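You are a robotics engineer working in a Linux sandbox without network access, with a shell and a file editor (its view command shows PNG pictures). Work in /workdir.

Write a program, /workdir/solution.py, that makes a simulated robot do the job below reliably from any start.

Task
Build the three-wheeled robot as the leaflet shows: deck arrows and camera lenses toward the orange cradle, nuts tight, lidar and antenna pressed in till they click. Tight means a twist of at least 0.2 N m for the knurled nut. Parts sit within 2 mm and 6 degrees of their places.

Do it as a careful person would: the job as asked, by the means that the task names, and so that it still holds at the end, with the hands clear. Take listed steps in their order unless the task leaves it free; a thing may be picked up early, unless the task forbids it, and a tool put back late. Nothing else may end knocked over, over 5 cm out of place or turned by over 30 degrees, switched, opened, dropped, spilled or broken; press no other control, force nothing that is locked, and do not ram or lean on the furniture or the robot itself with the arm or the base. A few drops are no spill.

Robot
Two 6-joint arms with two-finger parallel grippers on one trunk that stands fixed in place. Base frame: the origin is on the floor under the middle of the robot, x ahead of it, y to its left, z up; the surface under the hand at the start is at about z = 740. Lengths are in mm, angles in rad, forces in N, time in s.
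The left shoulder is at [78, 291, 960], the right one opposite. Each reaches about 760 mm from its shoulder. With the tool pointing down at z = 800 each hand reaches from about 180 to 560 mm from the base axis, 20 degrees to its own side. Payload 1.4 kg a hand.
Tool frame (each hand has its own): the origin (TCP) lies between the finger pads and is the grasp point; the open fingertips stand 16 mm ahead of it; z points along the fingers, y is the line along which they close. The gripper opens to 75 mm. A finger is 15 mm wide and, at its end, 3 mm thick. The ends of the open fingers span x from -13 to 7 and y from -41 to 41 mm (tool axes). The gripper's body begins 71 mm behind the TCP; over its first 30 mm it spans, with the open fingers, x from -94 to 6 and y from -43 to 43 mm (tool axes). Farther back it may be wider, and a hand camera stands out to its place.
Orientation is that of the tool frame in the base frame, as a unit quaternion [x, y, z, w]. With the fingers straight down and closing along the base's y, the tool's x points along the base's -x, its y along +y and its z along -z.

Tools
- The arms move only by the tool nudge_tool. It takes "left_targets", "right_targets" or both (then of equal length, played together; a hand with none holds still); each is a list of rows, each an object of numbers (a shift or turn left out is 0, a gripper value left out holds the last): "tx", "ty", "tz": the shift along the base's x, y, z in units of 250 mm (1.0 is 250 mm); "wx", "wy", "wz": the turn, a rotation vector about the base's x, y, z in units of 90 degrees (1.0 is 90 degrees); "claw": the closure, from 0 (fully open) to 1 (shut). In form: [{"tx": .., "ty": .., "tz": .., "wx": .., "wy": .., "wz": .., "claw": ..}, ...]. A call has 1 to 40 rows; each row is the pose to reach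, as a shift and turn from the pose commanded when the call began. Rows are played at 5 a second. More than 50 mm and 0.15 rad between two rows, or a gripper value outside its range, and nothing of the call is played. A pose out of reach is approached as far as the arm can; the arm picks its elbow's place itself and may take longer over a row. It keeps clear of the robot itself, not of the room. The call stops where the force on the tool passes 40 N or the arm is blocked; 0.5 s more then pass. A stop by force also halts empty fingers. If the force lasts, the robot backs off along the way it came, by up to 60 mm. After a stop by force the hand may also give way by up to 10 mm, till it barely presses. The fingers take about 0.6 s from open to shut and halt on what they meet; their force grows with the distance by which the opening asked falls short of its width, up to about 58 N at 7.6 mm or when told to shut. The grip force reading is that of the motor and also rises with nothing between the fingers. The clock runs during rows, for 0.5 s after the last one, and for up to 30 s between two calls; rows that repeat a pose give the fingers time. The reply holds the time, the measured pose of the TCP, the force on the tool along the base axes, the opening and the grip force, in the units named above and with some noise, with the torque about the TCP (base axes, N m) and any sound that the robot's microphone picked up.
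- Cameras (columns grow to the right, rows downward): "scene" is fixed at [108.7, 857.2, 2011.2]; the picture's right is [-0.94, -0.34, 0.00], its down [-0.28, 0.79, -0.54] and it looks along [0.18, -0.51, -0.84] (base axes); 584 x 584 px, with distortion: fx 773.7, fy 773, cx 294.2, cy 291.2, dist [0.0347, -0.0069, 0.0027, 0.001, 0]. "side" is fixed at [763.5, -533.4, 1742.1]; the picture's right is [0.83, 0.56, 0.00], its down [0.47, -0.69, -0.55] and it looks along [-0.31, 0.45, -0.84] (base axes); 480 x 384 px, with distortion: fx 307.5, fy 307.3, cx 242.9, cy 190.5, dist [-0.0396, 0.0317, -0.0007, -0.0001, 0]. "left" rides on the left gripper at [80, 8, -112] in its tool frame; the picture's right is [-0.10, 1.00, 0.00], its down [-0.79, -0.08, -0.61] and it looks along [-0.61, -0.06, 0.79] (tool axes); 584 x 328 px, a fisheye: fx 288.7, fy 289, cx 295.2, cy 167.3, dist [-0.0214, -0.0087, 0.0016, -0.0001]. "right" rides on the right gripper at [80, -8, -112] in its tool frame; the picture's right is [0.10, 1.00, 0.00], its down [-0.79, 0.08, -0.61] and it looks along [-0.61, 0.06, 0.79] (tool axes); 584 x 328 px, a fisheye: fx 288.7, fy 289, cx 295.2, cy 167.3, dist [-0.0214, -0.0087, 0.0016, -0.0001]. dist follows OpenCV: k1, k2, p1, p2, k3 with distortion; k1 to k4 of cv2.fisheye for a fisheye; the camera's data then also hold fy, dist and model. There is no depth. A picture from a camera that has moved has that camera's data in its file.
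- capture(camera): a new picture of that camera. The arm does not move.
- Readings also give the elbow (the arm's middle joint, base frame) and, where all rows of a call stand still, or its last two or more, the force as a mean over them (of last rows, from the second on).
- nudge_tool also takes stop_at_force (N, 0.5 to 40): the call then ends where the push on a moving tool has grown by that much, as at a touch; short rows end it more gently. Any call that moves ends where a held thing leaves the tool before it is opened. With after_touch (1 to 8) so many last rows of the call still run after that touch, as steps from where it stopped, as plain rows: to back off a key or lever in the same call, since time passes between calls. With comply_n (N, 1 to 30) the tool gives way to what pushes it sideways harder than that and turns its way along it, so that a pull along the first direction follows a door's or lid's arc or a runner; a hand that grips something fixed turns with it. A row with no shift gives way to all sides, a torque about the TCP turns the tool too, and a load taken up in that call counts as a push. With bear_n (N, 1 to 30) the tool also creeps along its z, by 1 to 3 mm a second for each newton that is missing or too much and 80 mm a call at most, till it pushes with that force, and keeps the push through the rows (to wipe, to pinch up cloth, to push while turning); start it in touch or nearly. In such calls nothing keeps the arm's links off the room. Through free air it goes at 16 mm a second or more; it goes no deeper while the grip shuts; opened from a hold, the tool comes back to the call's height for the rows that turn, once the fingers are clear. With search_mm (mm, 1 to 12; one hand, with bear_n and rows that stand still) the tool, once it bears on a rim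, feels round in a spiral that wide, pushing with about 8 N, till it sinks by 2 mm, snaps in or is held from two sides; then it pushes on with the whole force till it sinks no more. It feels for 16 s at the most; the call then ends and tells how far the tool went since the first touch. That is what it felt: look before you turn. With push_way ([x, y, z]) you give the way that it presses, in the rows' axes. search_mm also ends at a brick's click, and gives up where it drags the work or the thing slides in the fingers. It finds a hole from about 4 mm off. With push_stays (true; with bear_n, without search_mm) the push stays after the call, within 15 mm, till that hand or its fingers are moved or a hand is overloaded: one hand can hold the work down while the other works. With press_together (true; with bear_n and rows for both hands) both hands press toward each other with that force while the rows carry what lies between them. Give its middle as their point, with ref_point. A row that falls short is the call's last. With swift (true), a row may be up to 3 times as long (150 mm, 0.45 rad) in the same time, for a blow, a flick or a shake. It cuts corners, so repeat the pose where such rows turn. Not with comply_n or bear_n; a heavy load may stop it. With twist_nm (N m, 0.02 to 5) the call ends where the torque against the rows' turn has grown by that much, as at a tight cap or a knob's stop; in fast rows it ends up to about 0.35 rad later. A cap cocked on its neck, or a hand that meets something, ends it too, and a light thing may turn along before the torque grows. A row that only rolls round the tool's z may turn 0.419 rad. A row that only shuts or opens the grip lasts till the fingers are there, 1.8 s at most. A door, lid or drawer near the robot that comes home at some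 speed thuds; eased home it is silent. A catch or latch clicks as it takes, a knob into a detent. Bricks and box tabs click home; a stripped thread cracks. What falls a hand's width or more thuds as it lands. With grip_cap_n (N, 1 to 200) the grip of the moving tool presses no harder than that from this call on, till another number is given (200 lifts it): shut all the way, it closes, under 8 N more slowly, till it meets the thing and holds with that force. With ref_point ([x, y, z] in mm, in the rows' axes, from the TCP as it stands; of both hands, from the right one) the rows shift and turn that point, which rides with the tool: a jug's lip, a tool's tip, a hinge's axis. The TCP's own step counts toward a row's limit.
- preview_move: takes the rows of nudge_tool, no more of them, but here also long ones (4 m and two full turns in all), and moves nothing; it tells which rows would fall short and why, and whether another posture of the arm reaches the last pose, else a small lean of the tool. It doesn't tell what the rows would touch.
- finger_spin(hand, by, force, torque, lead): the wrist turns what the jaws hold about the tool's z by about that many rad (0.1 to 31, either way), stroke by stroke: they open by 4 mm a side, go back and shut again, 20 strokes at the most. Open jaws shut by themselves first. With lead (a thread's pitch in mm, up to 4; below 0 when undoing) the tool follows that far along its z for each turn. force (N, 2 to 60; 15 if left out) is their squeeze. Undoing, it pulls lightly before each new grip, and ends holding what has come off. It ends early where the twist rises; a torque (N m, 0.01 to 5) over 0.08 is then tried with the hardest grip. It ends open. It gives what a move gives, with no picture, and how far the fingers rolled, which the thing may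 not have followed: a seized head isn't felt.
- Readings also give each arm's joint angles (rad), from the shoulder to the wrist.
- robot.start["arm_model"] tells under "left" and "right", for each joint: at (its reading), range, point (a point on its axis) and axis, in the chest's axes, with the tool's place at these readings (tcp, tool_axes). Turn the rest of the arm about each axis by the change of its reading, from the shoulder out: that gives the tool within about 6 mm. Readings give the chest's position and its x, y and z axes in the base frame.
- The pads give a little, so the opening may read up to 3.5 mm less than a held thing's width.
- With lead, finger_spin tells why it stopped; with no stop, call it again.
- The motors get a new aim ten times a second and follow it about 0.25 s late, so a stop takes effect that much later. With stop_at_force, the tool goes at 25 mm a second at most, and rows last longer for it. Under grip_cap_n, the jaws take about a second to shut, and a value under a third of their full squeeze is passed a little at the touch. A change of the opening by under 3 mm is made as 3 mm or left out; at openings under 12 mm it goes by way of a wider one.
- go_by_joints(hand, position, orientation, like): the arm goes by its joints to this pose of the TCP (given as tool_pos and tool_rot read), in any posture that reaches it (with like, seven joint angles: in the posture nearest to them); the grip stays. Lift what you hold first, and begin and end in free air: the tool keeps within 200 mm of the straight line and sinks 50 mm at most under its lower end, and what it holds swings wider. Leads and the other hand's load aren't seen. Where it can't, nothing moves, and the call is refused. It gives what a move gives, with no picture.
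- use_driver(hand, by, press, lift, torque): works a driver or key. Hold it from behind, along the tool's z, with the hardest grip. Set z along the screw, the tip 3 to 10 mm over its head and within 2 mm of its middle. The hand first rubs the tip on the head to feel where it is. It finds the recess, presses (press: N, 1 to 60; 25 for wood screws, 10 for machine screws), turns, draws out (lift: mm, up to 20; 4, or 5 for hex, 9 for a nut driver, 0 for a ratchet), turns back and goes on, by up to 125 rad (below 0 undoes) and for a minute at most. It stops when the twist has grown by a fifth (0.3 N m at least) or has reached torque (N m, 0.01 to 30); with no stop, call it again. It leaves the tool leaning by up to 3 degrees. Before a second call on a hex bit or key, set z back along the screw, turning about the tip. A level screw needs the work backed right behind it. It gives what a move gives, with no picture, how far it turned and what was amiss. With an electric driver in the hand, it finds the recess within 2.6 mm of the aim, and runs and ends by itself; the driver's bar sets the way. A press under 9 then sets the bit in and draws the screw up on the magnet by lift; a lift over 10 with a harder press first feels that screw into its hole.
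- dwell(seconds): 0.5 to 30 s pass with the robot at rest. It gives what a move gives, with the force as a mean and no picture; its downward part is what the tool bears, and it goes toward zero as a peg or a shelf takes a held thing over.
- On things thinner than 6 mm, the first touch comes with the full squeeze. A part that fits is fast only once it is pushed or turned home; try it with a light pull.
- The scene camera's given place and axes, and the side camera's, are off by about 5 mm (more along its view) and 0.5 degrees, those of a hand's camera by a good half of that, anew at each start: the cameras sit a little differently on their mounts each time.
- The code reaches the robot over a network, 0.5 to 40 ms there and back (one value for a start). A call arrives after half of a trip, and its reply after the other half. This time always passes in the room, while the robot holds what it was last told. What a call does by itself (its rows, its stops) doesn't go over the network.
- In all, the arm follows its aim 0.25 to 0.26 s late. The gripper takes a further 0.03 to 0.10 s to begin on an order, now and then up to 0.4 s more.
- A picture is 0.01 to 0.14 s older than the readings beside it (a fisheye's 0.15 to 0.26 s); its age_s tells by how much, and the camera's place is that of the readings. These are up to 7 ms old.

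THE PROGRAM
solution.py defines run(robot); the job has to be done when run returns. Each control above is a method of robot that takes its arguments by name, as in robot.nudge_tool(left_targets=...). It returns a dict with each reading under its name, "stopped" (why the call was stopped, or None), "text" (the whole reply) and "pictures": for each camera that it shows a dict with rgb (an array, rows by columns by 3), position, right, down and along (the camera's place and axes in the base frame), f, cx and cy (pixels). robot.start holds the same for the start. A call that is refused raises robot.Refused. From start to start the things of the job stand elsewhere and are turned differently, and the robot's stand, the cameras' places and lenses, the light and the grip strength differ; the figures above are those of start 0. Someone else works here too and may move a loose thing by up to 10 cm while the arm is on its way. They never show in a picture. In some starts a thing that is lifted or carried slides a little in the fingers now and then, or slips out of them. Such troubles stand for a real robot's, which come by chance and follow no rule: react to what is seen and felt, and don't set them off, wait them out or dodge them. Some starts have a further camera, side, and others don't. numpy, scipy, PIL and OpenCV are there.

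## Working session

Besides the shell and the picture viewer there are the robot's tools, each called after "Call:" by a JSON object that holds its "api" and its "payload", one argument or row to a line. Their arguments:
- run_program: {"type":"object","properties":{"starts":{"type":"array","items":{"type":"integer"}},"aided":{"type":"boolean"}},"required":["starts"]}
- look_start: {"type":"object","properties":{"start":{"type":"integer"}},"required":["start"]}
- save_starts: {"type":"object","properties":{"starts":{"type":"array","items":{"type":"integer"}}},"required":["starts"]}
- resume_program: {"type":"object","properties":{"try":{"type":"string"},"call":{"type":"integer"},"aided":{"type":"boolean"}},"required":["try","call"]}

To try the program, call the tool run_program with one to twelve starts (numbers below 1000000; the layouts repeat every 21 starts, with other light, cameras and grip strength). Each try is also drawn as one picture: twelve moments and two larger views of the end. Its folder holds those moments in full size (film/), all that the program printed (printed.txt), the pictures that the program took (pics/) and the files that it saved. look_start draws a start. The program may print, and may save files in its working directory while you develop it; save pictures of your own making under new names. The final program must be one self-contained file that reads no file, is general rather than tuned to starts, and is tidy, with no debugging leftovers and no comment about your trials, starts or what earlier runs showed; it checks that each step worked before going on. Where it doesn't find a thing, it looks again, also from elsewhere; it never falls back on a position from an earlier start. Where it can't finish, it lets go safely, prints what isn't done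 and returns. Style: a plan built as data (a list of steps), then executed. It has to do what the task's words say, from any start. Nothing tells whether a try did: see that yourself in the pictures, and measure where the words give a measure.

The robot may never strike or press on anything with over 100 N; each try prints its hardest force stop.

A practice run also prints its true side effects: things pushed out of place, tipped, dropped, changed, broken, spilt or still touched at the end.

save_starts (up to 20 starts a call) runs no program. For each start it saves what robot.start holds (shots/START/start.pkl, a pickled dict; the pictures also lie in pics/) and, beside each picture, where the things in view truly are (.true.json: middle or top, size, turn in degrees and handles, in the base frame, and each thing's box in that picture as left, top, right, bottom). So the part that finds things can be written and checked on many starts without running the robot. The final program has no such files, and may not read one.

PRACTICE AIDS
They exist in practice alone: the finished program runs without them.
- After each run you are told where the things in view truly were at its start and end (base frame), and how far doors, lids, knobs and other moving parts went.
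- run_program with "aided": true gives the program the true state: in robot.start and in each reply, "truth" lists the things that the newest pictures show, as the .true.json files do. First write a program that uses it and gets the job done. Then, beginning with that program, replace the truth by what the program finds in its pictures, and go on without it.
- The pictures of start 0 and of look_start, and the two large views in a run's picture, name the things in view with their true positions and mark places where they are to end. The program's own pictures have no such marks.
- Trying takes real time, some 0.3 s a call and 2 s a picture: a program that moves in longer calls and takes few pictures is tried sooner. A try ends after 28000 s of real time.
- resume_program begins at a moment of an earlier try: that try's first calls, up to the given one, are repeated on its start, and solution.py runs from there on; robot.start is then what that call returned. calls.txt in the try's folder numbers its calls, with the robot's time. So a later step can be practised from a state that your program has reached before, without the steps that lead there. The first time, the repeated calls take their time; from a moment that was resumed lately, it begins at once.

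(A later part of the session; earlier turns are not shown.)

Call:
{"api": "run_program", "payload": {
  "starts": [294,297,300,302,306,308,310,311,313,314]
}}

```text
start 294: the program ran to its end; ended at 1902 s after 1091 calls; force stops 0; side effects: none; picture: runs/046_start294/film.png
truly, at the start (base frame, mm): drive unit middle [276.0, 471.0, 761.0], turned 98.0 degrees; drive unit middle [357.0, 483.0, 761.0], turned 94.0 degrees; drive unit middle [256.0, 295.0, 770.0], turned 160.0 degrees; short spacer middle [378.0, -236.0, 755.0], turned -61.0 degrees; short spacer middle [302.0, -84.0, 755.0], turned 15.0 degrees; short spacer middle [389.0, -491.0, 755.0], turned 90.0 degrees; long spacer middle [346.0, -333.0, 765.0], turned -145.0 degrees; long spacer middle [238.0, -258.0, 771.0], turned 46.0 degrees; long spacer middle [293.0, -42.0, 765.0], turned 30.0 degrees; lower deck middle [481.0, 221.0, 760.0], turned -170.0 degrees; upper deck middle [524.0, -273.0, 761.0], turned 4.0 degrees; robot battery middle [495.0, 382.0, 755.0], turned 178.0 degrees; robot computer middle [642.0, 330.0, 751.0], turned -171.0 degrees; stereo camera middle [333.0, -400.0, 754.0], turned 155.0 degrees; knurled nut middle [495.0, -504.0, 748.0], turned 130.0 degrees; knurled nut middle [331.0, -527.0, 748.0], turned -50.0 degrees
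truly, at the end (base frame, mm): drive unit middle [464.0, 41.0, 785.0], turned 58.0 degrees; drive unit middle [459.0, -85.0, 785.0], turned -62.0 degrees; drive unit middle [352.0, -17.0, 785.0], turned 178.0 degrees; short spacer middle [395.0, 38.0, 785.0], turned -41.0 degrees; short spacer middle [492.0, -22.0, 785.0], turned -15.0 degrees; short spacer middle [390.0, -76.0, 785.0], turned -44.0 degrees; long spacer middle [390.0, -76.0, 829.0], turned -58.0 degrees; long spacer middle [394.0, 38.0, 829.0], turned -4.0 degrees; long spacer middle [491.0, -23.0, 829.0], turned 34.0 degrees; lower deck middle [425.0, -20.0, 809.0], turned -92.0 degrees; upper deck middle [425.0, -20.0, 863.0], turned -92.0 degrees; robot battery middle [432.0, -20.0, 819.0], turned 88.0 degrees; robot computer middle [373.0, -18.0, 815.0], turned 88.0 degrees; stereo camera middle [367.0, -19.0, 872.0], turned -92.0 degrees; knurled nut middle [394.0, 38.0, 867.0], turned -145.0 degrees; knurled nut middle [390.0, -76.0, 867.0], turned 16.0 degrees
The robot is built.
calls 1091 pics 216 real 3326s in calls 3058s

start 297: the program ran to its end; ended at 1894 s after 1092 calls; force stops 0; side effects: none; picture: runs/046_start297/film.png
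truly, at the start (base frame, mm): drive unit middle [463.0, 478.0, 761.0], turned 163.0 degrees; drive unit middle [341.0, 305.0, 771.0], turned 180.0 degrees; drive unit middle [277.0, 153.0, 761.0], turned -53.0 degrees; short spacer middle [378.0, -232.0, 755.0], turned 71.0 degrees; short spacer middle [350.0, -159.0, 755.0], turned 37.0 degrees; short spacer middle [339.0, -102.0, 755.0], turned -124.0 degrees; long spacer middle [565.0, -441.0, 765.0], turned -34.0 degrees; long spacer middle [499.0, -463.0, 765.0], turned -135.0 degrees; long spacer middle [418.0, -504.0, 765.0], turned -131.0 degrees; lower deck middle [511.0, 281.0, 760.0], turned -2.0 degrees; upper deck middle [520.0, -205.0, 761.0], turned -90.0 degrees; robot battery middle [688.0, 510.0, 755.0], turned 146.0 degrees; robot computer middle [706.0, 245.0, 751.0], turned 48.0 degrees; stereo camera middle [313.0, -468.0, 754.0], turned 141.0 degrees; knurled nut middle [400.0, -125.0, 748.0], turned -81.0 degrees; knurled nut middle [620.0, -329.0, 748.0], turned 67.0 degrees
truly, at the end (base frame, mm): drive unit middle [511.0, 94.0, 785.0], turned 61.0 degrees; drive unit middle [513.0, -32.0, 785.0], turned -59.0 degrees; drive unit middle [404.0, 30.0, 785.0], turned -179.0 degrees; short spacer middle [443.0, -27.0, 785.0], turned -114.0 degrees; short spacer middle [442.0, 88.0, 785.0], turned -84.0 degrees; long spacer middle [542.0, 32.0, 829.0], turned 35.0 degrees; long spacer middle [442.0, 88.0, 829.0], turned -24.0 degrees; long spacer middle [443.0, -27.0, 829.0], turned -152.0 degrees; lower deck middle [476.0, 31.0, 809.0], turned -89.0 degrees; upper deck middle [475.0, 30.0, 863.0], turned -89.0 degrees; robot battery middle [484.0, 31.0, 819.0], turned -89.0 degrees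; robot computer middle [424.0, 30.0, 815.0], turned 92.0 degrees; stereo camera middle [418.0, 29.0, 872.0], turned -89.0 degrees; knurled nut middle [542.0, 31.0, 867.0], turned -122.0 degrees; knurled nut middle [442.0, 87.0, 867.0], turned 76.0 degrees; knurled nut middle [443.0, -27.0, 867.0], turned -166.0 degrees
The robot is built.
calls 1092 pics 212 real 3317s in calls 3084s

start 300: the program ran to its end; ended at 2016 s after 1165 calls; force stops 0; side effects: none; picture: runs/046_start300/film.png
truly, at the start (base frame, mm): drive unit middle [426.0, 464.0, 761.0], turned 174.0 degrees; drive unit middle [341.0, 305.0, 771.0], turned 180.0 degrees; drive unit middle [341.0, 220.0, 771.0], turned 180.0 degrees; short spacer middle [310.0, 5.0, 755.0], turned 74.0 degrees; short spacer middle [313.0, 99.0, 755.0], turned 173.0 degrees; short spacer middle [305.0, -72.0, 755.0], turned -61.0 degrees; long spacer middle [517.0, -331.0, 769.0], turned 81.0 degrees; long spacer middle [381.0, -503.0, 765.0], turned -12.0 degrees; long spacer middle [259.0, -360.0, 765.0], turned 159.0 degrees; lower deck middle [560.0, 250.0, 760.0], turned -166.0 degrees; upper deck middle [553.0, -219.0, 761.0], turned 179.0 degrees; robot battery middle [656.0, 427.0, 755.0], turned -175.0 degrees; robot computer middle [607.0, 512.0, 751.0], turned 109.0 degrees; stereo camera middle [405.0, -319.0, 754.0], turned 1.0 degrees; knurled nut middle [387.0, -146.0, 748.0], turned -110.0 degrees; knurled nut middle [420.0, -265.0, 748.0], turned 159.0 degrees
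truly, at the end (base frame, mm): drive unit middle [514.0, 91.0, 785.0], turned 58.0 degrees; drive unit middle [509.0, -34.0, 785.0], turned -62.0 degrees; drive unit middle [402.0, 33.0, 785.0], turned 178.0 degrees; short spacer middle [444.0, 89.0, 785.0], turned 22.0 degrees; short spacer middle [440.0, -26.0, 785.0], turned -95.0 degrees; long spacer middle [541.0, 28.0, 829.0], turned 41.0 degrees; long spacer middle [440.0, -26.0, 829.0], turned 33.0 degrees; long spacer middle [445.0, 89.0, 829.0], turned -72.0 degrees; lower deck middle [475.0, 30.0, 809.0], turned -92.0 degrees; upper deck middle [475.0, 30.0, 863.0], turned -92.0 degrees; robot battery middle [483.0, 29.0, 820.0], turned 88.0 degrees; robot computer middle [424.0, 31.0, 815.0], turned 88.0 degrees; stereo camera middle [417.0, 32.0, 872.0], turned -92.0 degrees; knurled nut middle [541.0, 27.0, 867.0], turned -136.0 degrees; knurled nut middle [444.0, 88.0, 867.0], turned -161.0 degrees; knurled nut middle [440.0, -26.0, 867.0], turned -106.0 degrees
The robot is built.
calls 1165 pics 224 real 3564s in calls 3305s

start 302: the program ran to its end; ended at 1919 s after 1115 calls; force stops 0; side effects: none; picture: runs/046_start302/film.png
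truly, at the start (base frame, mm): drive unit middle [502.0, 519.0, 761.0], turned 10.0 degrees; drive unit middle [502.0, 445.0, 761.0], turned 4.0 degrees; drive unit middle [286.0, 175.0, 761.0], turned 83.0 degrees; short spacer middle [295.0, 87.0, 755.0], turned -75.0 degrees; short spacer middle [343.0, -379.0, 755.0], turned 54.0 degrees; short spacer middle [610.0, -322.0, 755.0], turned 50.0 degrees; long spacer middle [268.0, -319.0, 765.0], turned -48.0 degrees; long spacer middle [308.0, -74.0, 765.0], turned 158.0 degrees; long spacer middle [569.0, -442.0, 765.0], turned 30.0 degrees; lower deck middle [559.0, 250.0, 760.0], turned -180.0 degrees; upper deck middle [520.0, -205.0, 761.0], turned -90.0 degrees; robot battery middle [417.0, 311.0, 755.0], turned 103.0 degrees; robot computer middle [413.0, 492.0, 751.0], turned -63.0 degrees; stereo camera middle [369.0, -125.0, 754.0], turned -100.0 degrees; knurled nut middle [359.0, -212.0, 748.0], turned 160.0 degrees; knurled nut middle [670.0, -409.0, 748.0], turned 48.0 degrees
truly, at the end (base frame, mm): drive unit middle [514.0, 91.0, 785.0], turned 58.0 degrees; drive unit middle [509.0, -34.0, 785.0], turned -61.0 degrees; drive unit middle [402.0, 33.0, 785.0], turned 178.0 degrees; short spacer middle [440.0, -26.0, 785.0], turned 33.0 degrees; long spacer middle [445.0, 88.0, 829.0], turned 65.0 degrees; long spacer middle [541.0, 27.0, 829.0], turned -170.0 degrees; long spacer middle [439.0, -26.0, 829.0], turned 72.0 degrees; lower deck middle [475.0, 30.0, 809.0], turned -92.0 degrees; upper deck middle [475.0, 30.0, 863.0], turned -92.0 degrees; robot battery middle [483.0, 30.0, 819.0], turned 88.0 degrees; robot computer middle [423.0, 33.0, 815.0], turned -92.0 degrees; stereo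 camera middle [418.0, 33.0, 872.0], turned -93.0 degrees; knurled nut middle [444.0, 88.0, 867.0], turned -134.0 degrees; knurled nut middle [440.0, -26.0, 867.0], turned 109.0 degrees; knurled nut middle [541.0, 27.0, 867.0], turned -36.0 degrees; round lidar middle [475.0, 30.0, 886.0], turned -5.0 degrees
Trying again: the fingers do not hold the drive unit as meant.
The robot is built.
calls 1115 pics 223 real 3400s in calls 3142s

start 306: the program ran to its end; ended at 2050 s after 1160 calls; force stops 0; side effects: none; picture: runs/046_start306/film.png
truly, at the start (base frame, mm): drive unit middle [241.0, 390.0, 771.0], turned 180.0 degrees; drive unit middle [282.0, 250.0, 761.0], turned 93.0 degrees; drive unit middle [203.0, 150.0, 761.0], turned -86.0 degrees; short spacer middle [528.0, 3.0, 755.0], turned 99.0 degrees; short spacer middle [455.0, -314.0, 747.0], turned 174.0 degrees; short spacer middle [305.0, -242.0, 755.0], turned 117.0 degrees; long spacer middle [293.0, -310.0, 765.0], turned -78.0 degrees; long spacer middle [540.0, -296.0, 765.0], turned -65.0 degrees; long spacer middle [515.0, -433.0, 765.0], turned 70.0 degrees; lower deck middle [452.0, 271.0, 760.0], turned 169.0 degrees; upper deck middle [420.0, -205.0, 761.0], turned -90.0 degrees; robot battery middle [272.0, 478.0, 755.0], turned -144.0 degrees; robot computer middle [527.0, 445.0, 751.0], turned -178.0 degrees; stereo camera middle [276.0, -156.0, 754.0], turned 14.0 degrees; knurled nut middle [240.0, -33.0, 748.0], turned 3.0 degrees; knurled nut middle [574.0, -84.0, 748.0], turned 116.0 degrees
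truly, at the end (base frame, mm): drive unit middle [410.0, -33.0, 785.0], turned -61.0 degrees; drive unit middle [303.0, 32.0, 785.0], turned 179.0 degrees; drive unit middle [413.0, 93.0, 785.0], turned 59.0 degrees; short spacer middle [342.0, -26.0, 785.0], turned -57.0 degrees; short spacer middle [344.0, 88.0, 785.0], turned -25.0 degrees; long spacer middle [343.0, 88.0, 829.0], turned 49.0 degrees; long spacer middle [441.0, 29.0, 829.0], turned -4.0 degrees; long spacer middle [341.0, -26.0, 829.0], turned 138.0 degrees; lower deck middle [376.0, 31.0, 809.0], turned -91.0 degrees; upper deck middle [375.0, 30.0, 863.0], turned -91.0 degrees; robot battery middle [384.0, 31.0, 819.0], turned 89.0 degrees; robot computer middle [324.0, 32.0, 815.0], turned -91.0 degrees; stereo camera middle [317.0, 31.0, 872.0], turned -91.0 degrees; knurled nut middle [344.0, 88.0, 867.0], turned 1.0 degrees; knurled nut middle [441.0, 29.0, 867.0], turned 119.0 degrees; knurled nut middle [341.0, -26.0, 867.0], turned 4.0 degrees
The robot is built.
calls 1160 pics 238 real 3337s in calls 3015s

start 308: the program ran to its end; ended at 1941 s after 1130 calls; force stops 0; side effects: none; picture: runs/046_start308/film.png
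truly, at the start (base frame, mm): drive unit middle [234.0, 364.0, 761.0], turned 76.0 degrees; drive unit middle [471.0, 480.0, 761.0], turned 135.0 degrees; drive unit middle [291.0, 170.0, 771.0], turned 180.0 degrees; short spacer middle [285.0, -45.0, 755.0], turned 93.0 degrees; short spacer middle [311.0, 111.0, 755.0], turned -38.0 degrees; short spacer middle [242.0, -422.0, 761.0], turned 21.0 degrees; long spacer middle [352.0, -408.0, 765.0], turned -141.0 degrees; long spacer middle [352.0, -506.0, 765.0], turned -76.0 degrees; long spacer middle [359.0, -247.0, 765.0], turned -102.0 degrees; lower deck middle [470.0, 215.0, 760.0], turned -90.0 degrees; upper deck middle [470.0, -255.0, 761.0], turned -90.0 degrees; robot battery middle [606.0, 350.0, 755.0], turned 71.0 degrees; robot computer middle [348.0, 308.0, 751.0], turned 92.0 degrees; stereo camera middle [292.0, -389.0, 754.0], turned -100.0 degrees; knurled nut middle [575.0, -485.0, 748.0], turned 81.0 degrees; knurled nut middle [435.0, -371.0, 748.0], turned 6.0 degrees
truly, at the end (base frame, mm): drive unit middle [460.0, -83.0, 785.0], turned -60.0 degrees; drive unit middle [460.0, 42.0, 785.0], turned 60.0 degrees; drive unit middle [351.0, -20.0, 785.0], turned 180.0 degrees; short spacer middle [391.0, 37.0, 785.0], turned 38.0 degrees; short spacer middle [391.0, -78.0, 785.0], turned 54.0 degrees; long spacer middle [391.0, 37.0, 829.0], turned -68.0 degrees; long spacer middle [391.0, -77.0, 829.0], turned -58.0 degrees; long spacer middle [490.0, -21.0, 829.0], turned -151.0 degrees; lower deck middle [424.0, -20.0, 809.0], turned -90.0 degrees; upper deck middle [423.0, -20.0, 863.0], turned -90.0 degrees; robot battery middle [432.0, -19.0, 820.0], turned -90.0 degrees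; robot computer middle [372.0, -19.0, 815.0], turned 90.0 degrees; stereo camera middle [366.0, -20.0, 872.0], turned -90.0 degrees; knurled nut middle [391.0, -77.0, 867.0], turned -159.0 degrees; knurled nut middle [490.0, -20.0, 867.0], turned -82.0 degrees; knurled nut middle [391.0, 37.0, 867.0], turned 92.0 degrees
The robot is built.
calls 1130 pics 215 real 3368s in calls 3112s

start 310: the program ran to its end; ended at 1973 s after 1147 calls; force stops 0; side effects: none; picture: runs/046_start310/film.png
truly, at the start (base frame, mm): drive unit middle [510.0, 486.0, 761.0], turned 10.0 degrees; drive unit middle [241.0, 285.0, 761.0], turned -106.0 degrees; drive unit middle [317.0, 480.0, 761.0], turned 38.0 degrees; short spacer middle [233.0, 98.0, 755.0], turned 124.0 degrees; short spacer middle [547.0, -105.0, 755.0], turned 46.0 degrees; short spacer middle [613.0, -149.0, 755.0], turned 171.0 degrees; long spacer middle [249.0, -36.0, 765.0], turned 161.0 degrees; long spacer middle [593.0, -352.0, 765.0], turned -41.0 degrees; long spacer middle [383.0, -482.0, 765.0], turned 106.0 degrees; lower deck middle [470.0, 215.0, 760.0], turned -90.0 degrees; upper deck middle [470.0, -255.0, 761.0], turned -90.0 degrees; robot battery middle [468.0, 404.0, 755.0], turned 163.0 degrees; robot computer middle [645.0, 280.0, 751.0], turned -142.0 degrees; stereo camera middle [318.0, -355.0, 754.0], turned 26.0 degrees; knurled nut middle [348.0, -424.0, 748.0], turned 157.0 degrees; knurled nut middle [257.0, -498.0, 748.0], turned -169.0 degrees
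truly, at the end (base frame, mm): drive unit middle [460.0, -83.0, 785.0], turned -60.0 degrees; drive unit middle [351.0, -20.0, 785.0], turned 180.0 degrees; drive unit middle [460.0, 42.0, 785.0], turned 59.0 degrees; short spacer middle [391.0, 38.0, 785.0], turned -96.0 degrees; short spacer middle [490.0, -21.0, 785.0], turned 83.0 degrees; short spacer middle [391.0, -78.0, 785.0], turned 174.0 degrees; long spacer middle [490.0, -20.0, 829.0], turned 134.0 degrees; long spacer middle [391.0, 38.0, 829.0], turned 22.0 degrees; long spacer middle [390.0, -77.0, 829.0], turned 129.0 degrees; lower deck middle [424.0, -20.0, 809.0], turned -90.0 degrees; upper deck middle [424.0, -21.0, 863.0], turned -90.0 degrees; robot battery middle [431.0, -19.0, 820.0], turned 90.0 degrees; robot computer middle [372.0, -20.0, 815.0], turned -90.0 degrees; stereo camera middle [366.0, -21.0, 872.0], turned -91.0 degrees; knurled nut middle [391.0, 37.0, 867.0], turned 94.0 degrees; knurled nut middle [391.0, -77.0, 867.0], turned 16.0 degrees
Trying again: the right arm was stopped: stopped in row 6 (right hand): the held thing left the tool; the commanded pose is now the measured one.
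Trying again: the right arm was stopped: stopped in row 12 (right hand): the held thing left the tool; the commanded pose is now the measured one.
The robot is built.
calls 1147 pics 232 real 3320s in calls 3067s

start 311: the program ran to its end; ended at 1952 s after 1132 calls; force stops 0; side effects: none; picture: runs/046_start311/film.png
truly, at the start (base frame, mm): drive unit middle [291.0, 440.0, 771.0], turned 180.0 degrees; drive unit middle [291.0, 355.0, 771.0], turned 180.0 degrees; drive unit middle [291.0, 270.0, 771.0], turned 180.0 degrees; short spacer middle [253.0, 205.0, 755.0], turned -137.0 degrees; short spacer middle [603.0, -223.0, 755.0], turned -26.0 degrees; short spacer middle [229.0, -419.0, 755.0], turned 178.0 degrees; long spacer middle [268.0, 15.0, 765.0], turned 70.0 degrees; long spacer middle [253.0, 68.0, 765.0], turned 46.0 degrees; long spacer middle [294.0, -73.0, 747.0], turned -82.0 degrees; lower deck middle [470.0, 315.0, 760.0], turned -90.0 degrees; upper deck middle [470.0, -155.0, 761.0], turned -90.0 degrees; robot battery middle [577.0, 522.0, 755.0], turned -84.0 degrees; robot computer middle [351.0, 538.0, 751.0], turned -69.0 degrees; stereo camera middle [661.0, -317.0, 754.0], turned -127.0 degrees; knurled nut middle [587.0, -57.0, 748.0], turned 86.0 degrees; knurled nut middle [297.0, -318.0, 748.0], turned -114.0 degrees
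truly, at the end (base frame, mm): drive unit middle [461.0, 142.0, 785.0], turned 59.0 degrees; drive unit middle [460.0, 17.0, 785.0], turned -61.0 degrees; drive unit middle [352.0, 81.0, 785.0], turned 180.0 degrees; short spacer middle [491.0, 80.0, 785.0], turned -112.0 degrees; short spacer middle [392.0, 138.0, 785.0], turned -50.0 degrees; short spacer middle [391.0, 23.0, 785.0], turned 55.0 degrees; long spacer middle [491.0, 80.0, 829.0], turned 120.0 degrees; long spacer middle [392.0, 137.0, 829.0], turned -171.0 degrees; long spacer middle [390.0, 24.0, 829.0], turned -124.0 degrees; lower deck middle [424.0, 80.0, 809.0], turned -91.0 degrees; upper deck middle [424.0, 80.0, 863.0], turned -91.0 degrees; robot battery middle [433.0, 80.0, 820.0], turned -91.0 degrees; robot computer middle [373.0, 80.0, 815.0], turned -91.0 degrees; stereo camera middle [367.0, 81.0, 872.0], turned -90.0 degrees; knurled nut middle [491.0, 79.0, 867.0], turned 92.0 degrees; knurled nut middle [392.0, 138.0, 867.0], turned -163.0 degrees
Trying again: the right arm was stopped: right hand out of reach, approached as far as the arm can.
The robot is built.
calls 1132 pics 226 real 3238s in calls 2957s

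start 313: the program did not end by itself; ended at 1736 s after 987 calls; force stops 0; side effects: none; picture: runs/046_start313/film.png
truly, at the start (base frame, mm): drive unit middle [296.0, 493.0, 761.0], turned 148.0 degrees; drive unit middle [291.0, 355.0, 771.0], turned 180.0 degrees; drive unit middle [291.0, 270.0, 771.0], turned 180.0 degrees; short spacer middle [253.0, 183.0, 755.0], turned 179.0 degrees; short spacer middle [319.0, -73.0, 755.0], turned -5.0 degrees; short spacer middle [354.0, -324.0, 755.0], turned -56.0 degrees; long spacer middle [301.0, -121.0, 765.0], turned -54.0 degrees; long spacer middle [612.0, -155.0, 765.0], turned -109.0 degrees; long spacer middle [327.0, -179.0, 765.0], turned 153.0 degrees; lower deck middle [454.0, 326.0, 760.0], turned 7.0 degrees; upper deck middle [470.0, -155.0, 761.0], turned -90.0 degrees; robot battery middle [425.0, 553.0, 755.0], turned 90.0 degrees; robot computer middle [646.0, 465.0, 751.0], turned 34.0 degrees; stereo camera middle [584.0, -412.0, 754.0], turned -51.0 degrees; knurled nut middle [350.0, -249.0, 748.0], turned -177.0 degrees; knurled nut middle [295.0, -12.0, 748.0], turned -66.0 degrees
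truly, at the end (base frame, mm): drive unit middle [460.0, 144.0, 785.0], turned 61.0 degrees; drive unit middle [462.0, 18.0, 785.0], turned -59.0 degrees; drive unit middle [352.0, 79.0, 785.0], turned -179.0 degrees; short spacer middle [392.0, 137.0, 785.0], turned -148.0 degrees; short spacer middle [491.0, 81.0, 785.0], turned 23.0 degrees; short spacer middle [393.0, 22.0, 785.0], turned -70.0 degrees; long spacer middle [391.0, 137.0, 829.0], turned 149.0 degrees; long spacer middle [492.0, 81.0, 829.0], turned -95.0 degrees; long spacer middle [393.0, 22.0, 829.0], turned 115.0 degrees; lower deck middle [425.0, 80.0, 809.0], turned -89.0 degrees; upper deck middle [425.0, 80.0, 863.0], turned -89.0 degrees; robot battery middle [433.0, 80.0, 820.0], turned -89.0 degrees; robot computer middle [373.0, 79.0, 815.0], turned -89.0 degrees; stereo camera middle [584.0, -412.0, 754.0], turned -51.0 degrees; knurled nut middle [391.0, 137.0, 867.0], turned -158.0 degrees; knurled nut middle [491.0, 81.0, 867.0], turned -32.0 degrees

start 314: the program ran to its end; ended at 2218 s after 1321 calls; force stops 0; side effects: none; picture: runs/046_start314/film.png
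truly, at the start (base frame, mm): drive unit middle [368.0, 406.0, 761.0], turned -82.0 degrees; drive unit middle [441.0, 305.0, 771.0], turned 180.0 degrees; drive unit middle [377.0, 113.0, 761.0], turned -85.0 degrees; short spacer middle [483.0, -130.0, 755.0], turned -64.0 degrees; short spacer middle [445.0, -276.0, 755.0], turned 89.0 degrees; short spacer middle [463.0, -228.0, 755.0], turned 159.0 degrees; long spacer middle [372.0, -197.0, 765.0], turned -166.0 degrees; long spacer middle [405.0, -65.0, 765.0], turned 40.0 degrees; long spacer middle [493.0, -358.0, 765.0], turned -117.0 degrees; lower deck middle [620.0, 265.0, 760.0], turned -90.0 degrees; upper deck middle [620.0, -205.0, 761.0], turned -90.0 degrees; robot battery middle [720.0, 412.0, 755.0], turned 167.0 degrees; robot computer middle [755.0, 312.0, 751.0], turned 152.0 degrees; stereo camera middle [477.0, -464.0, 754.0], turned 104.0 degrees; knurled nut middle [451.0, -370.0, 748.0], turned -74.0 degrees; knurled nut middle [678.0, -440.0, 748.0], turned -79.0 degrees
truly, at the end (base frame, mm): drive unit middle [612.0, 92.0, 785.0], turned 59.0 degrees; drive unit middle [610.0, -34.0, 785.0], turned -60.0 degrees; drive unit middle [502.0, 30.0, 785.0], turned 180.0 degrees; short spacer middle [641.0, 29.0, 785.0], turned -53.0 degrees; short spacer middle [541.0, -27.0, 785.0], turned 142.0 degrees; short spacer middle [543.0, 87.0, 785.0], turned 126.0 degrees; long spacer middle [542.0, 87.0, 829.0], turned -157.0 degrees; long spacer middle [641.0, 29.0, 829.0], turned 36.0 degrees; long spacer middle [542.0, -28.0, 829.0], turned -115.0 degrees; lower deck middle [575.0, 30.0, 809.0], turned -90.0 degrees; upper deck middle [575.0, 30.0, 863.0], turned -90.0 degrees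; robot battery middle [583.0, 30.0, 819.0], turned 89.0 degrees; robot computer middle [524.0, 31.0, 815.0], turned 89.0 degrees; stereo camera middle [517.0, 29.0, 872.0], turned -90.0 degrees; knurled nut middle [542.0, 87.0, 867.0], turned -147.0 degrees; knurled nut middle [542.0, -27.0, 867.0], turned -31.0 degrees
Trying again: the left arm was stopped: stopped in row 5 (left hand): the held thing left the tool; the commanded pose is now the measured one.
Trying again: the left arm was stopped: stopped in row 11 (left hand): the held thing left the tool; the commanded pose is now the measured one.
Trying again: the upper deck does not sit right.
The robot is built.
calls 1321 pics 252 real 4224s in calls 3960s
```

```bash
cd /workdir && ls && wc -l src/*.py && free -m && cat dev/build.py
```

```text
dev
n
pics
runs
shots
solution.py
src
start0
tmp
   158 src/a_math.py
   140 src/b_shapes.py
   191 src/c_parts.py
   511 src/d_vision.py
   232 src/e_search.py
   271 src/f_arm.py
   152 src/g_space.py
   198 src/h_eyes.py
   300 src/i_grasps.py
   630 src/j_hands.py
    37 src/k_plan.py
  2820 total
               total        used        free      shared  buff/cache   available
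Mem:            3984         375        3268          13         581        3609
Swap:              0           0           0
#!/usr/bin/env python
"""build.py            -> final solution.py (no #dbg lines)
build.py MAIN.py [k=v] -> dev solution.py with tail and dev_main from MAIN.py"""
import sys,glob,re
src="\n\n".join(open(f).read().strip("\n")+"\n" for f in sorted(glob.glob('/workdir/src/*.py')))
if len(sys.argv)<2:
    src="".join(l for l in src.splitlines(True) if not l.rstrip().endswith('#dbg'))
else:
    src+=open('/workdir/dev/tail.py').read()+"\n"+open(sys.argv[1]).read()+"\n"+"".join(a+"\n" for a in sys.argv[2:])
compile(src,'solution.py','exec')
open('/workdir/solution.py','w').write(src); print('built',src.count("\n"),'lines')
```

```bash
cd /workdir && cat src/h_eyes.py
```

```text
# ---------------------------------------------------------------- looking

KIT = {"lower": 1, "upper": 1, "battery": 1, "computer": 1, "drive": 3, "long": 3, "nut": 3,
       "lidar": 1, "stereo": 1, "antenna": 1, "short": 3}
DECKS, SPACERS = ("lower", "upper"), ("short", "long")
SWEEP = [(-120, 170), (-130, 440), (70, 470), (230, 420), (190, 150)]


class Eyes:
    """Takes the cameras where they are needed, and keeps the list of bodies true to what they show."""

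    def __init__(self, rig):
        self.rig, self.sight, self.album, self.chassis, self.faced, self.hints = rig, rig.sight, [], None, [], {}

    def parts(self, kind):
        return [body for body in self.sight.bodies if body.kind == kind]

    def missing(self):
        return [kind for kind, count in KIT.items() for _ in range(count - len(self.parts(kind)))]

    def keep(self, count):
        """Drops all but the last pictures."""
        while len(self.album) > count:
            self.sight.forget(self.album.pop(0))

    def shoot(self, camera):
        """A new picture, by which the camera's place is corrected from what is built so far.

        If that fits badly, arm and work may stand further from their places than was thought.
        """
        sight, picture = self.sight, self.rig.capture(camera)
        self.album.append(picture)
        self.keep(30)
        built = [body for body in sight.bodies if body is self.chassis or body.seated and body.kind in DECKS]
        prior, trials, areas = sight.belief, [], np.array([sight.presence(picture, body)[1] for body in built])
        for doubt in (0, 0.3, 0.8) if camera in HANDS and areas.sum() > 2500 else (0,):
            sight.belief = prior.copy()
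            if doubt:
                sight.doubt(camera, doubt ** 2)
                self.jostle(4 * doubt, 4 * doubt)
            shares = [max(sight.fit(picture, body) or 0, 0.44) for body in built]
            trials.append((shares @ areas / (areas.sum() + 1) - 0.1 * doubt ** 0.25, sight.belief))
            if doubt: note("  doubt", camera, doubt, shares, areas, [trial[0] for trial in trials])  #dbg
            if trials[-1][0] > 0.53:
                break
        sight.belief = max(trials, key=lambda trial: trial[0])[1]
        return picture

    def jostle(self, distance, degrees):
        """Allows for what is built having shifted and turned in the jig, in which it has some play."""
        built = [self.chassis, *(body for body in self.sight.bodies if body.seated)]
        self.sight.nudge(built, np.zeros(3), spread(distance, distance, 0.02, 0.02, 0.02, degrees))

    def look(self, arm, target, near, far, slope, **wishes):
        travel(arm, Space(arm).viewpoint(np.array(target, float), near, far, slope, **wishes))
        return self.shoot(arm.hand)

    def nearest_arm(self, point):
        return min(self.rig.arms.values(), key=lambda arm: norm(arm_base(arm.hand) - point) + 1000 * bool(arm.load))

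    def spot_chassis(self, pictures):
        """Takes the best of several tries at fitting the chassis to these two pictures, if it fits both."""
        sight, found, trials = self.sight, [], []
        spots = shift(*np.mgrid[250:700:10, -300:300:10].reshape(2, -1), BENCH) @ STATION
        for order in (pictures, pictures[::-1]):
            search = Search(sight, order[:1])
            likeliest = spots[np.argsort(-search.merit("station", spots, 400)[0])[:300]]
            found += [(frame, order) for frame in search.distinct("station", likeliest, 80, 1, 2)]
        prior, chassis = sight.belief.copy(), sight.add("station", sight.station, np.eye(6))
        for frame, order in 2 * found:
            sight.belief = prior.copy()
            sight.belief.put(chassis, frame, spread(35, 35, 0.01, 0.01, 0.01, 8))
            shares = [sight.fit(picture, chassis) or 0 for picture in order]
            trials.append((sum(shares) * all(shares), sight.belief))
        share, sight.belief = max([(0, prior), *trials], key=lambda trial: trial[0])
        if share:
            self.chassis = chassis
        else:
            sight.forget(chassis)

    def calibrate(self):
        """Finds the chassis, and learns from it how the arms and cameras truly stand."""
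        sight = self.sight
        for heading in (1.05, 1.25, 0.85, 1.1):
            pictures = []
            for arm in self.rig.arms.values():
                travel(arm, PARKED[arm.hand] + (SIDE[arm.hand] * heading, 0, 0, 0, 0, 0))
                pictures.append(self.shoot(arm.hand))
            for picture in pictures:
                for finger in sight.fingers[picture.camera][:2]:
                    sight.fit(picture, finger)
            self.spot_chassis(pictures)
            if self.chassis:
                break
        else:
            raise Trouble("the chassis is not to be seen")
        sight.station = sight.where(self.chassis) @ STATION
        for arm in self.rig.arms.values():
            for roll, slope in ((-70, 60), (0, 75), (70, 45)):
                target = carry(sight.where(self.chassis), (0, 0, 40))
                picture = self.look(arm, target, 270, 340, slope, roll=radians(roll))
                for finger in sight.fingers[arm.hand][:2]:
                    sight.fit(picture, finger)
        sight.station = sight.where(self.chassis) @ STATION
        self.chassis.kind, self.chassis.shape = "chassis", SHAPES["chassis"]
        for kind, frame in (("jig", sight.where(self.chassis)), ("racks", sight.station)):
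            sight.tie(sight.add(kind, frame, np.eye(6)), self.chassis, frame, spread(0.3, 0.3, 0.1, 0.01, 0.01, 0.05))
        Search(sight, self.album).find("leaflet")

    def sweep(self):
        """Pictures of the whole bench."""
        for arm in self.rig.arms.values():
            for x, y in SWEEP:
                target = carry(self.sight.station, (x, -SIDE[arm.hand] * y, 0))
                with suppress(Trouble):
                    self.look(arm, target + self.sight.random.normal(size=3) * (20, 20, 0), 300, 460, 60)
            travel(arm, PARKED[arm.hand])
        for camera in self.rig.fixed_cameras:
            self.shoot(camera)

    def search(self):
        """Looks in the pictures at hand for whatever is not known; tells whether all is known then."""
        search = Search(self.sight, self.album, self.hints)
        for kind in ["leaflet"] * (not self.parts("leaflet")) + self.missing():
            search.find(kind)
            note("found", kind, [self.sight.where(body)[:3, 3] for body in self.parts(kind)[-1:]])  #dbg
        return not self.missing()

    def survey(self):
        for _ in range(2):
            self.sweep()
            if self.search():
                break
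        self.rig.floor = BENCH
        self.keep(0)

    def check(self, picture, *wanted):
        """Fits the loose parts that are near in the picture and looks for any that are gone; tells whether none was."""
        sight, gone = self.sight, []
        for body in sorted(sight.bodies, key=lambda body: -body.shape.radius):
            if body.kind in KIT and not body.seated and not body.hand:
                gain, area = sight.presence(picture, body)
                if body in wanted or area > 300:
                    unlike = gain < -0.8
                    share = sight.fit(picture, body, 0.68 if unlike else 0.4)
                    if unlike and not share or share == 0 and (gain < 0.3 or body in wanted):
                        gone.append(body)
            elif body in wanted:
                sight.fit(picture, body, 0.4)
        if gone:
            self.relocate(gone)
        return not gone

    def relocate(self, bodies):
        """Looks for these parts anew: first round where they were, then all over the bench."""
        places = [self.sight.where(body)[:3, 3] for body in bodies]
        note("relocate", [body.kind for body in bodies], places)  #dbg
        for body in bodies:
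            self.sight.forget(body)
        self.keep(1)
        self.rig.floor = BENCH + 60
        for place in places[:3]:
            ways = []
            for slope in (70, 45):
                picture = self.look(self.nearest_arm(place), (*place[:2], BENCH + 20), 300, 420, slope, unlike=ways)
                ways.append(self.sight.where(picture)[:3, 2])
        if self.search():
            self.rig.floor = BENCH
        else:
            self.survey()

    def face(self, body):
        """Tells the stereo camera's front from its back by the lighter strip under its lenses."""
        sight, evidence, ways = self.sight, 0, []
        patches = np.array([[(11.65, y, z) for y in np.linspace(-half, half, 9) for z in heights]
                            for half, heights in ((25, (3.5, 5.5, 7.5)), (12, (15, 18, 21)))])
        for _ in range(4):
            frame = sight.where(body)
            picture = self.look(self.nearest_arm(frame[:3, 3]), carry(frame, body.shape.middle), 200, 340, 40,
                                unlike=[frame[:3, 1]] * 3 + ways)
            if not self.check(picture, body):
                return
            camera = inverse(sight.where(body)) @ sight.where(picture)
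            side = np.sign(camera[0, 3])
            points = carry(inverse(camera), patches * (side, 1, 1))
            pixels, depth = picture.pixels(points), norm(points, axis=2)
            clear = sight.cast(picture, unit(points).reshape(-1, 3))[0].reshape(depth.shape)
            seen = picture.shows(pixels) & (clear > depth - 2)
            if seen.mean(1).min() > 0.4:
                strip, panel = (np.median(row[mask]) for row, mask in zip(sample(picture.tones, pixels)[..., 0], seen))
                evidence += side * np.clip(np.log(strip / panel) / 0.2 - 1, -1, 1) * abs(unit(camera[:3, 3])[0])
                note("face", side, np.log(strip / panel), evidence, camera[:3, 3])  #dbg
            if abs(evidence) > 0.45:
                break
            ways = [sight.where(picture)[:3, 2]]
        if evidence < 0:
            sight.belief.values[body] = sight.belief.values[body] @ HALF_TURNS[1]
        self.faced.append(body)
```

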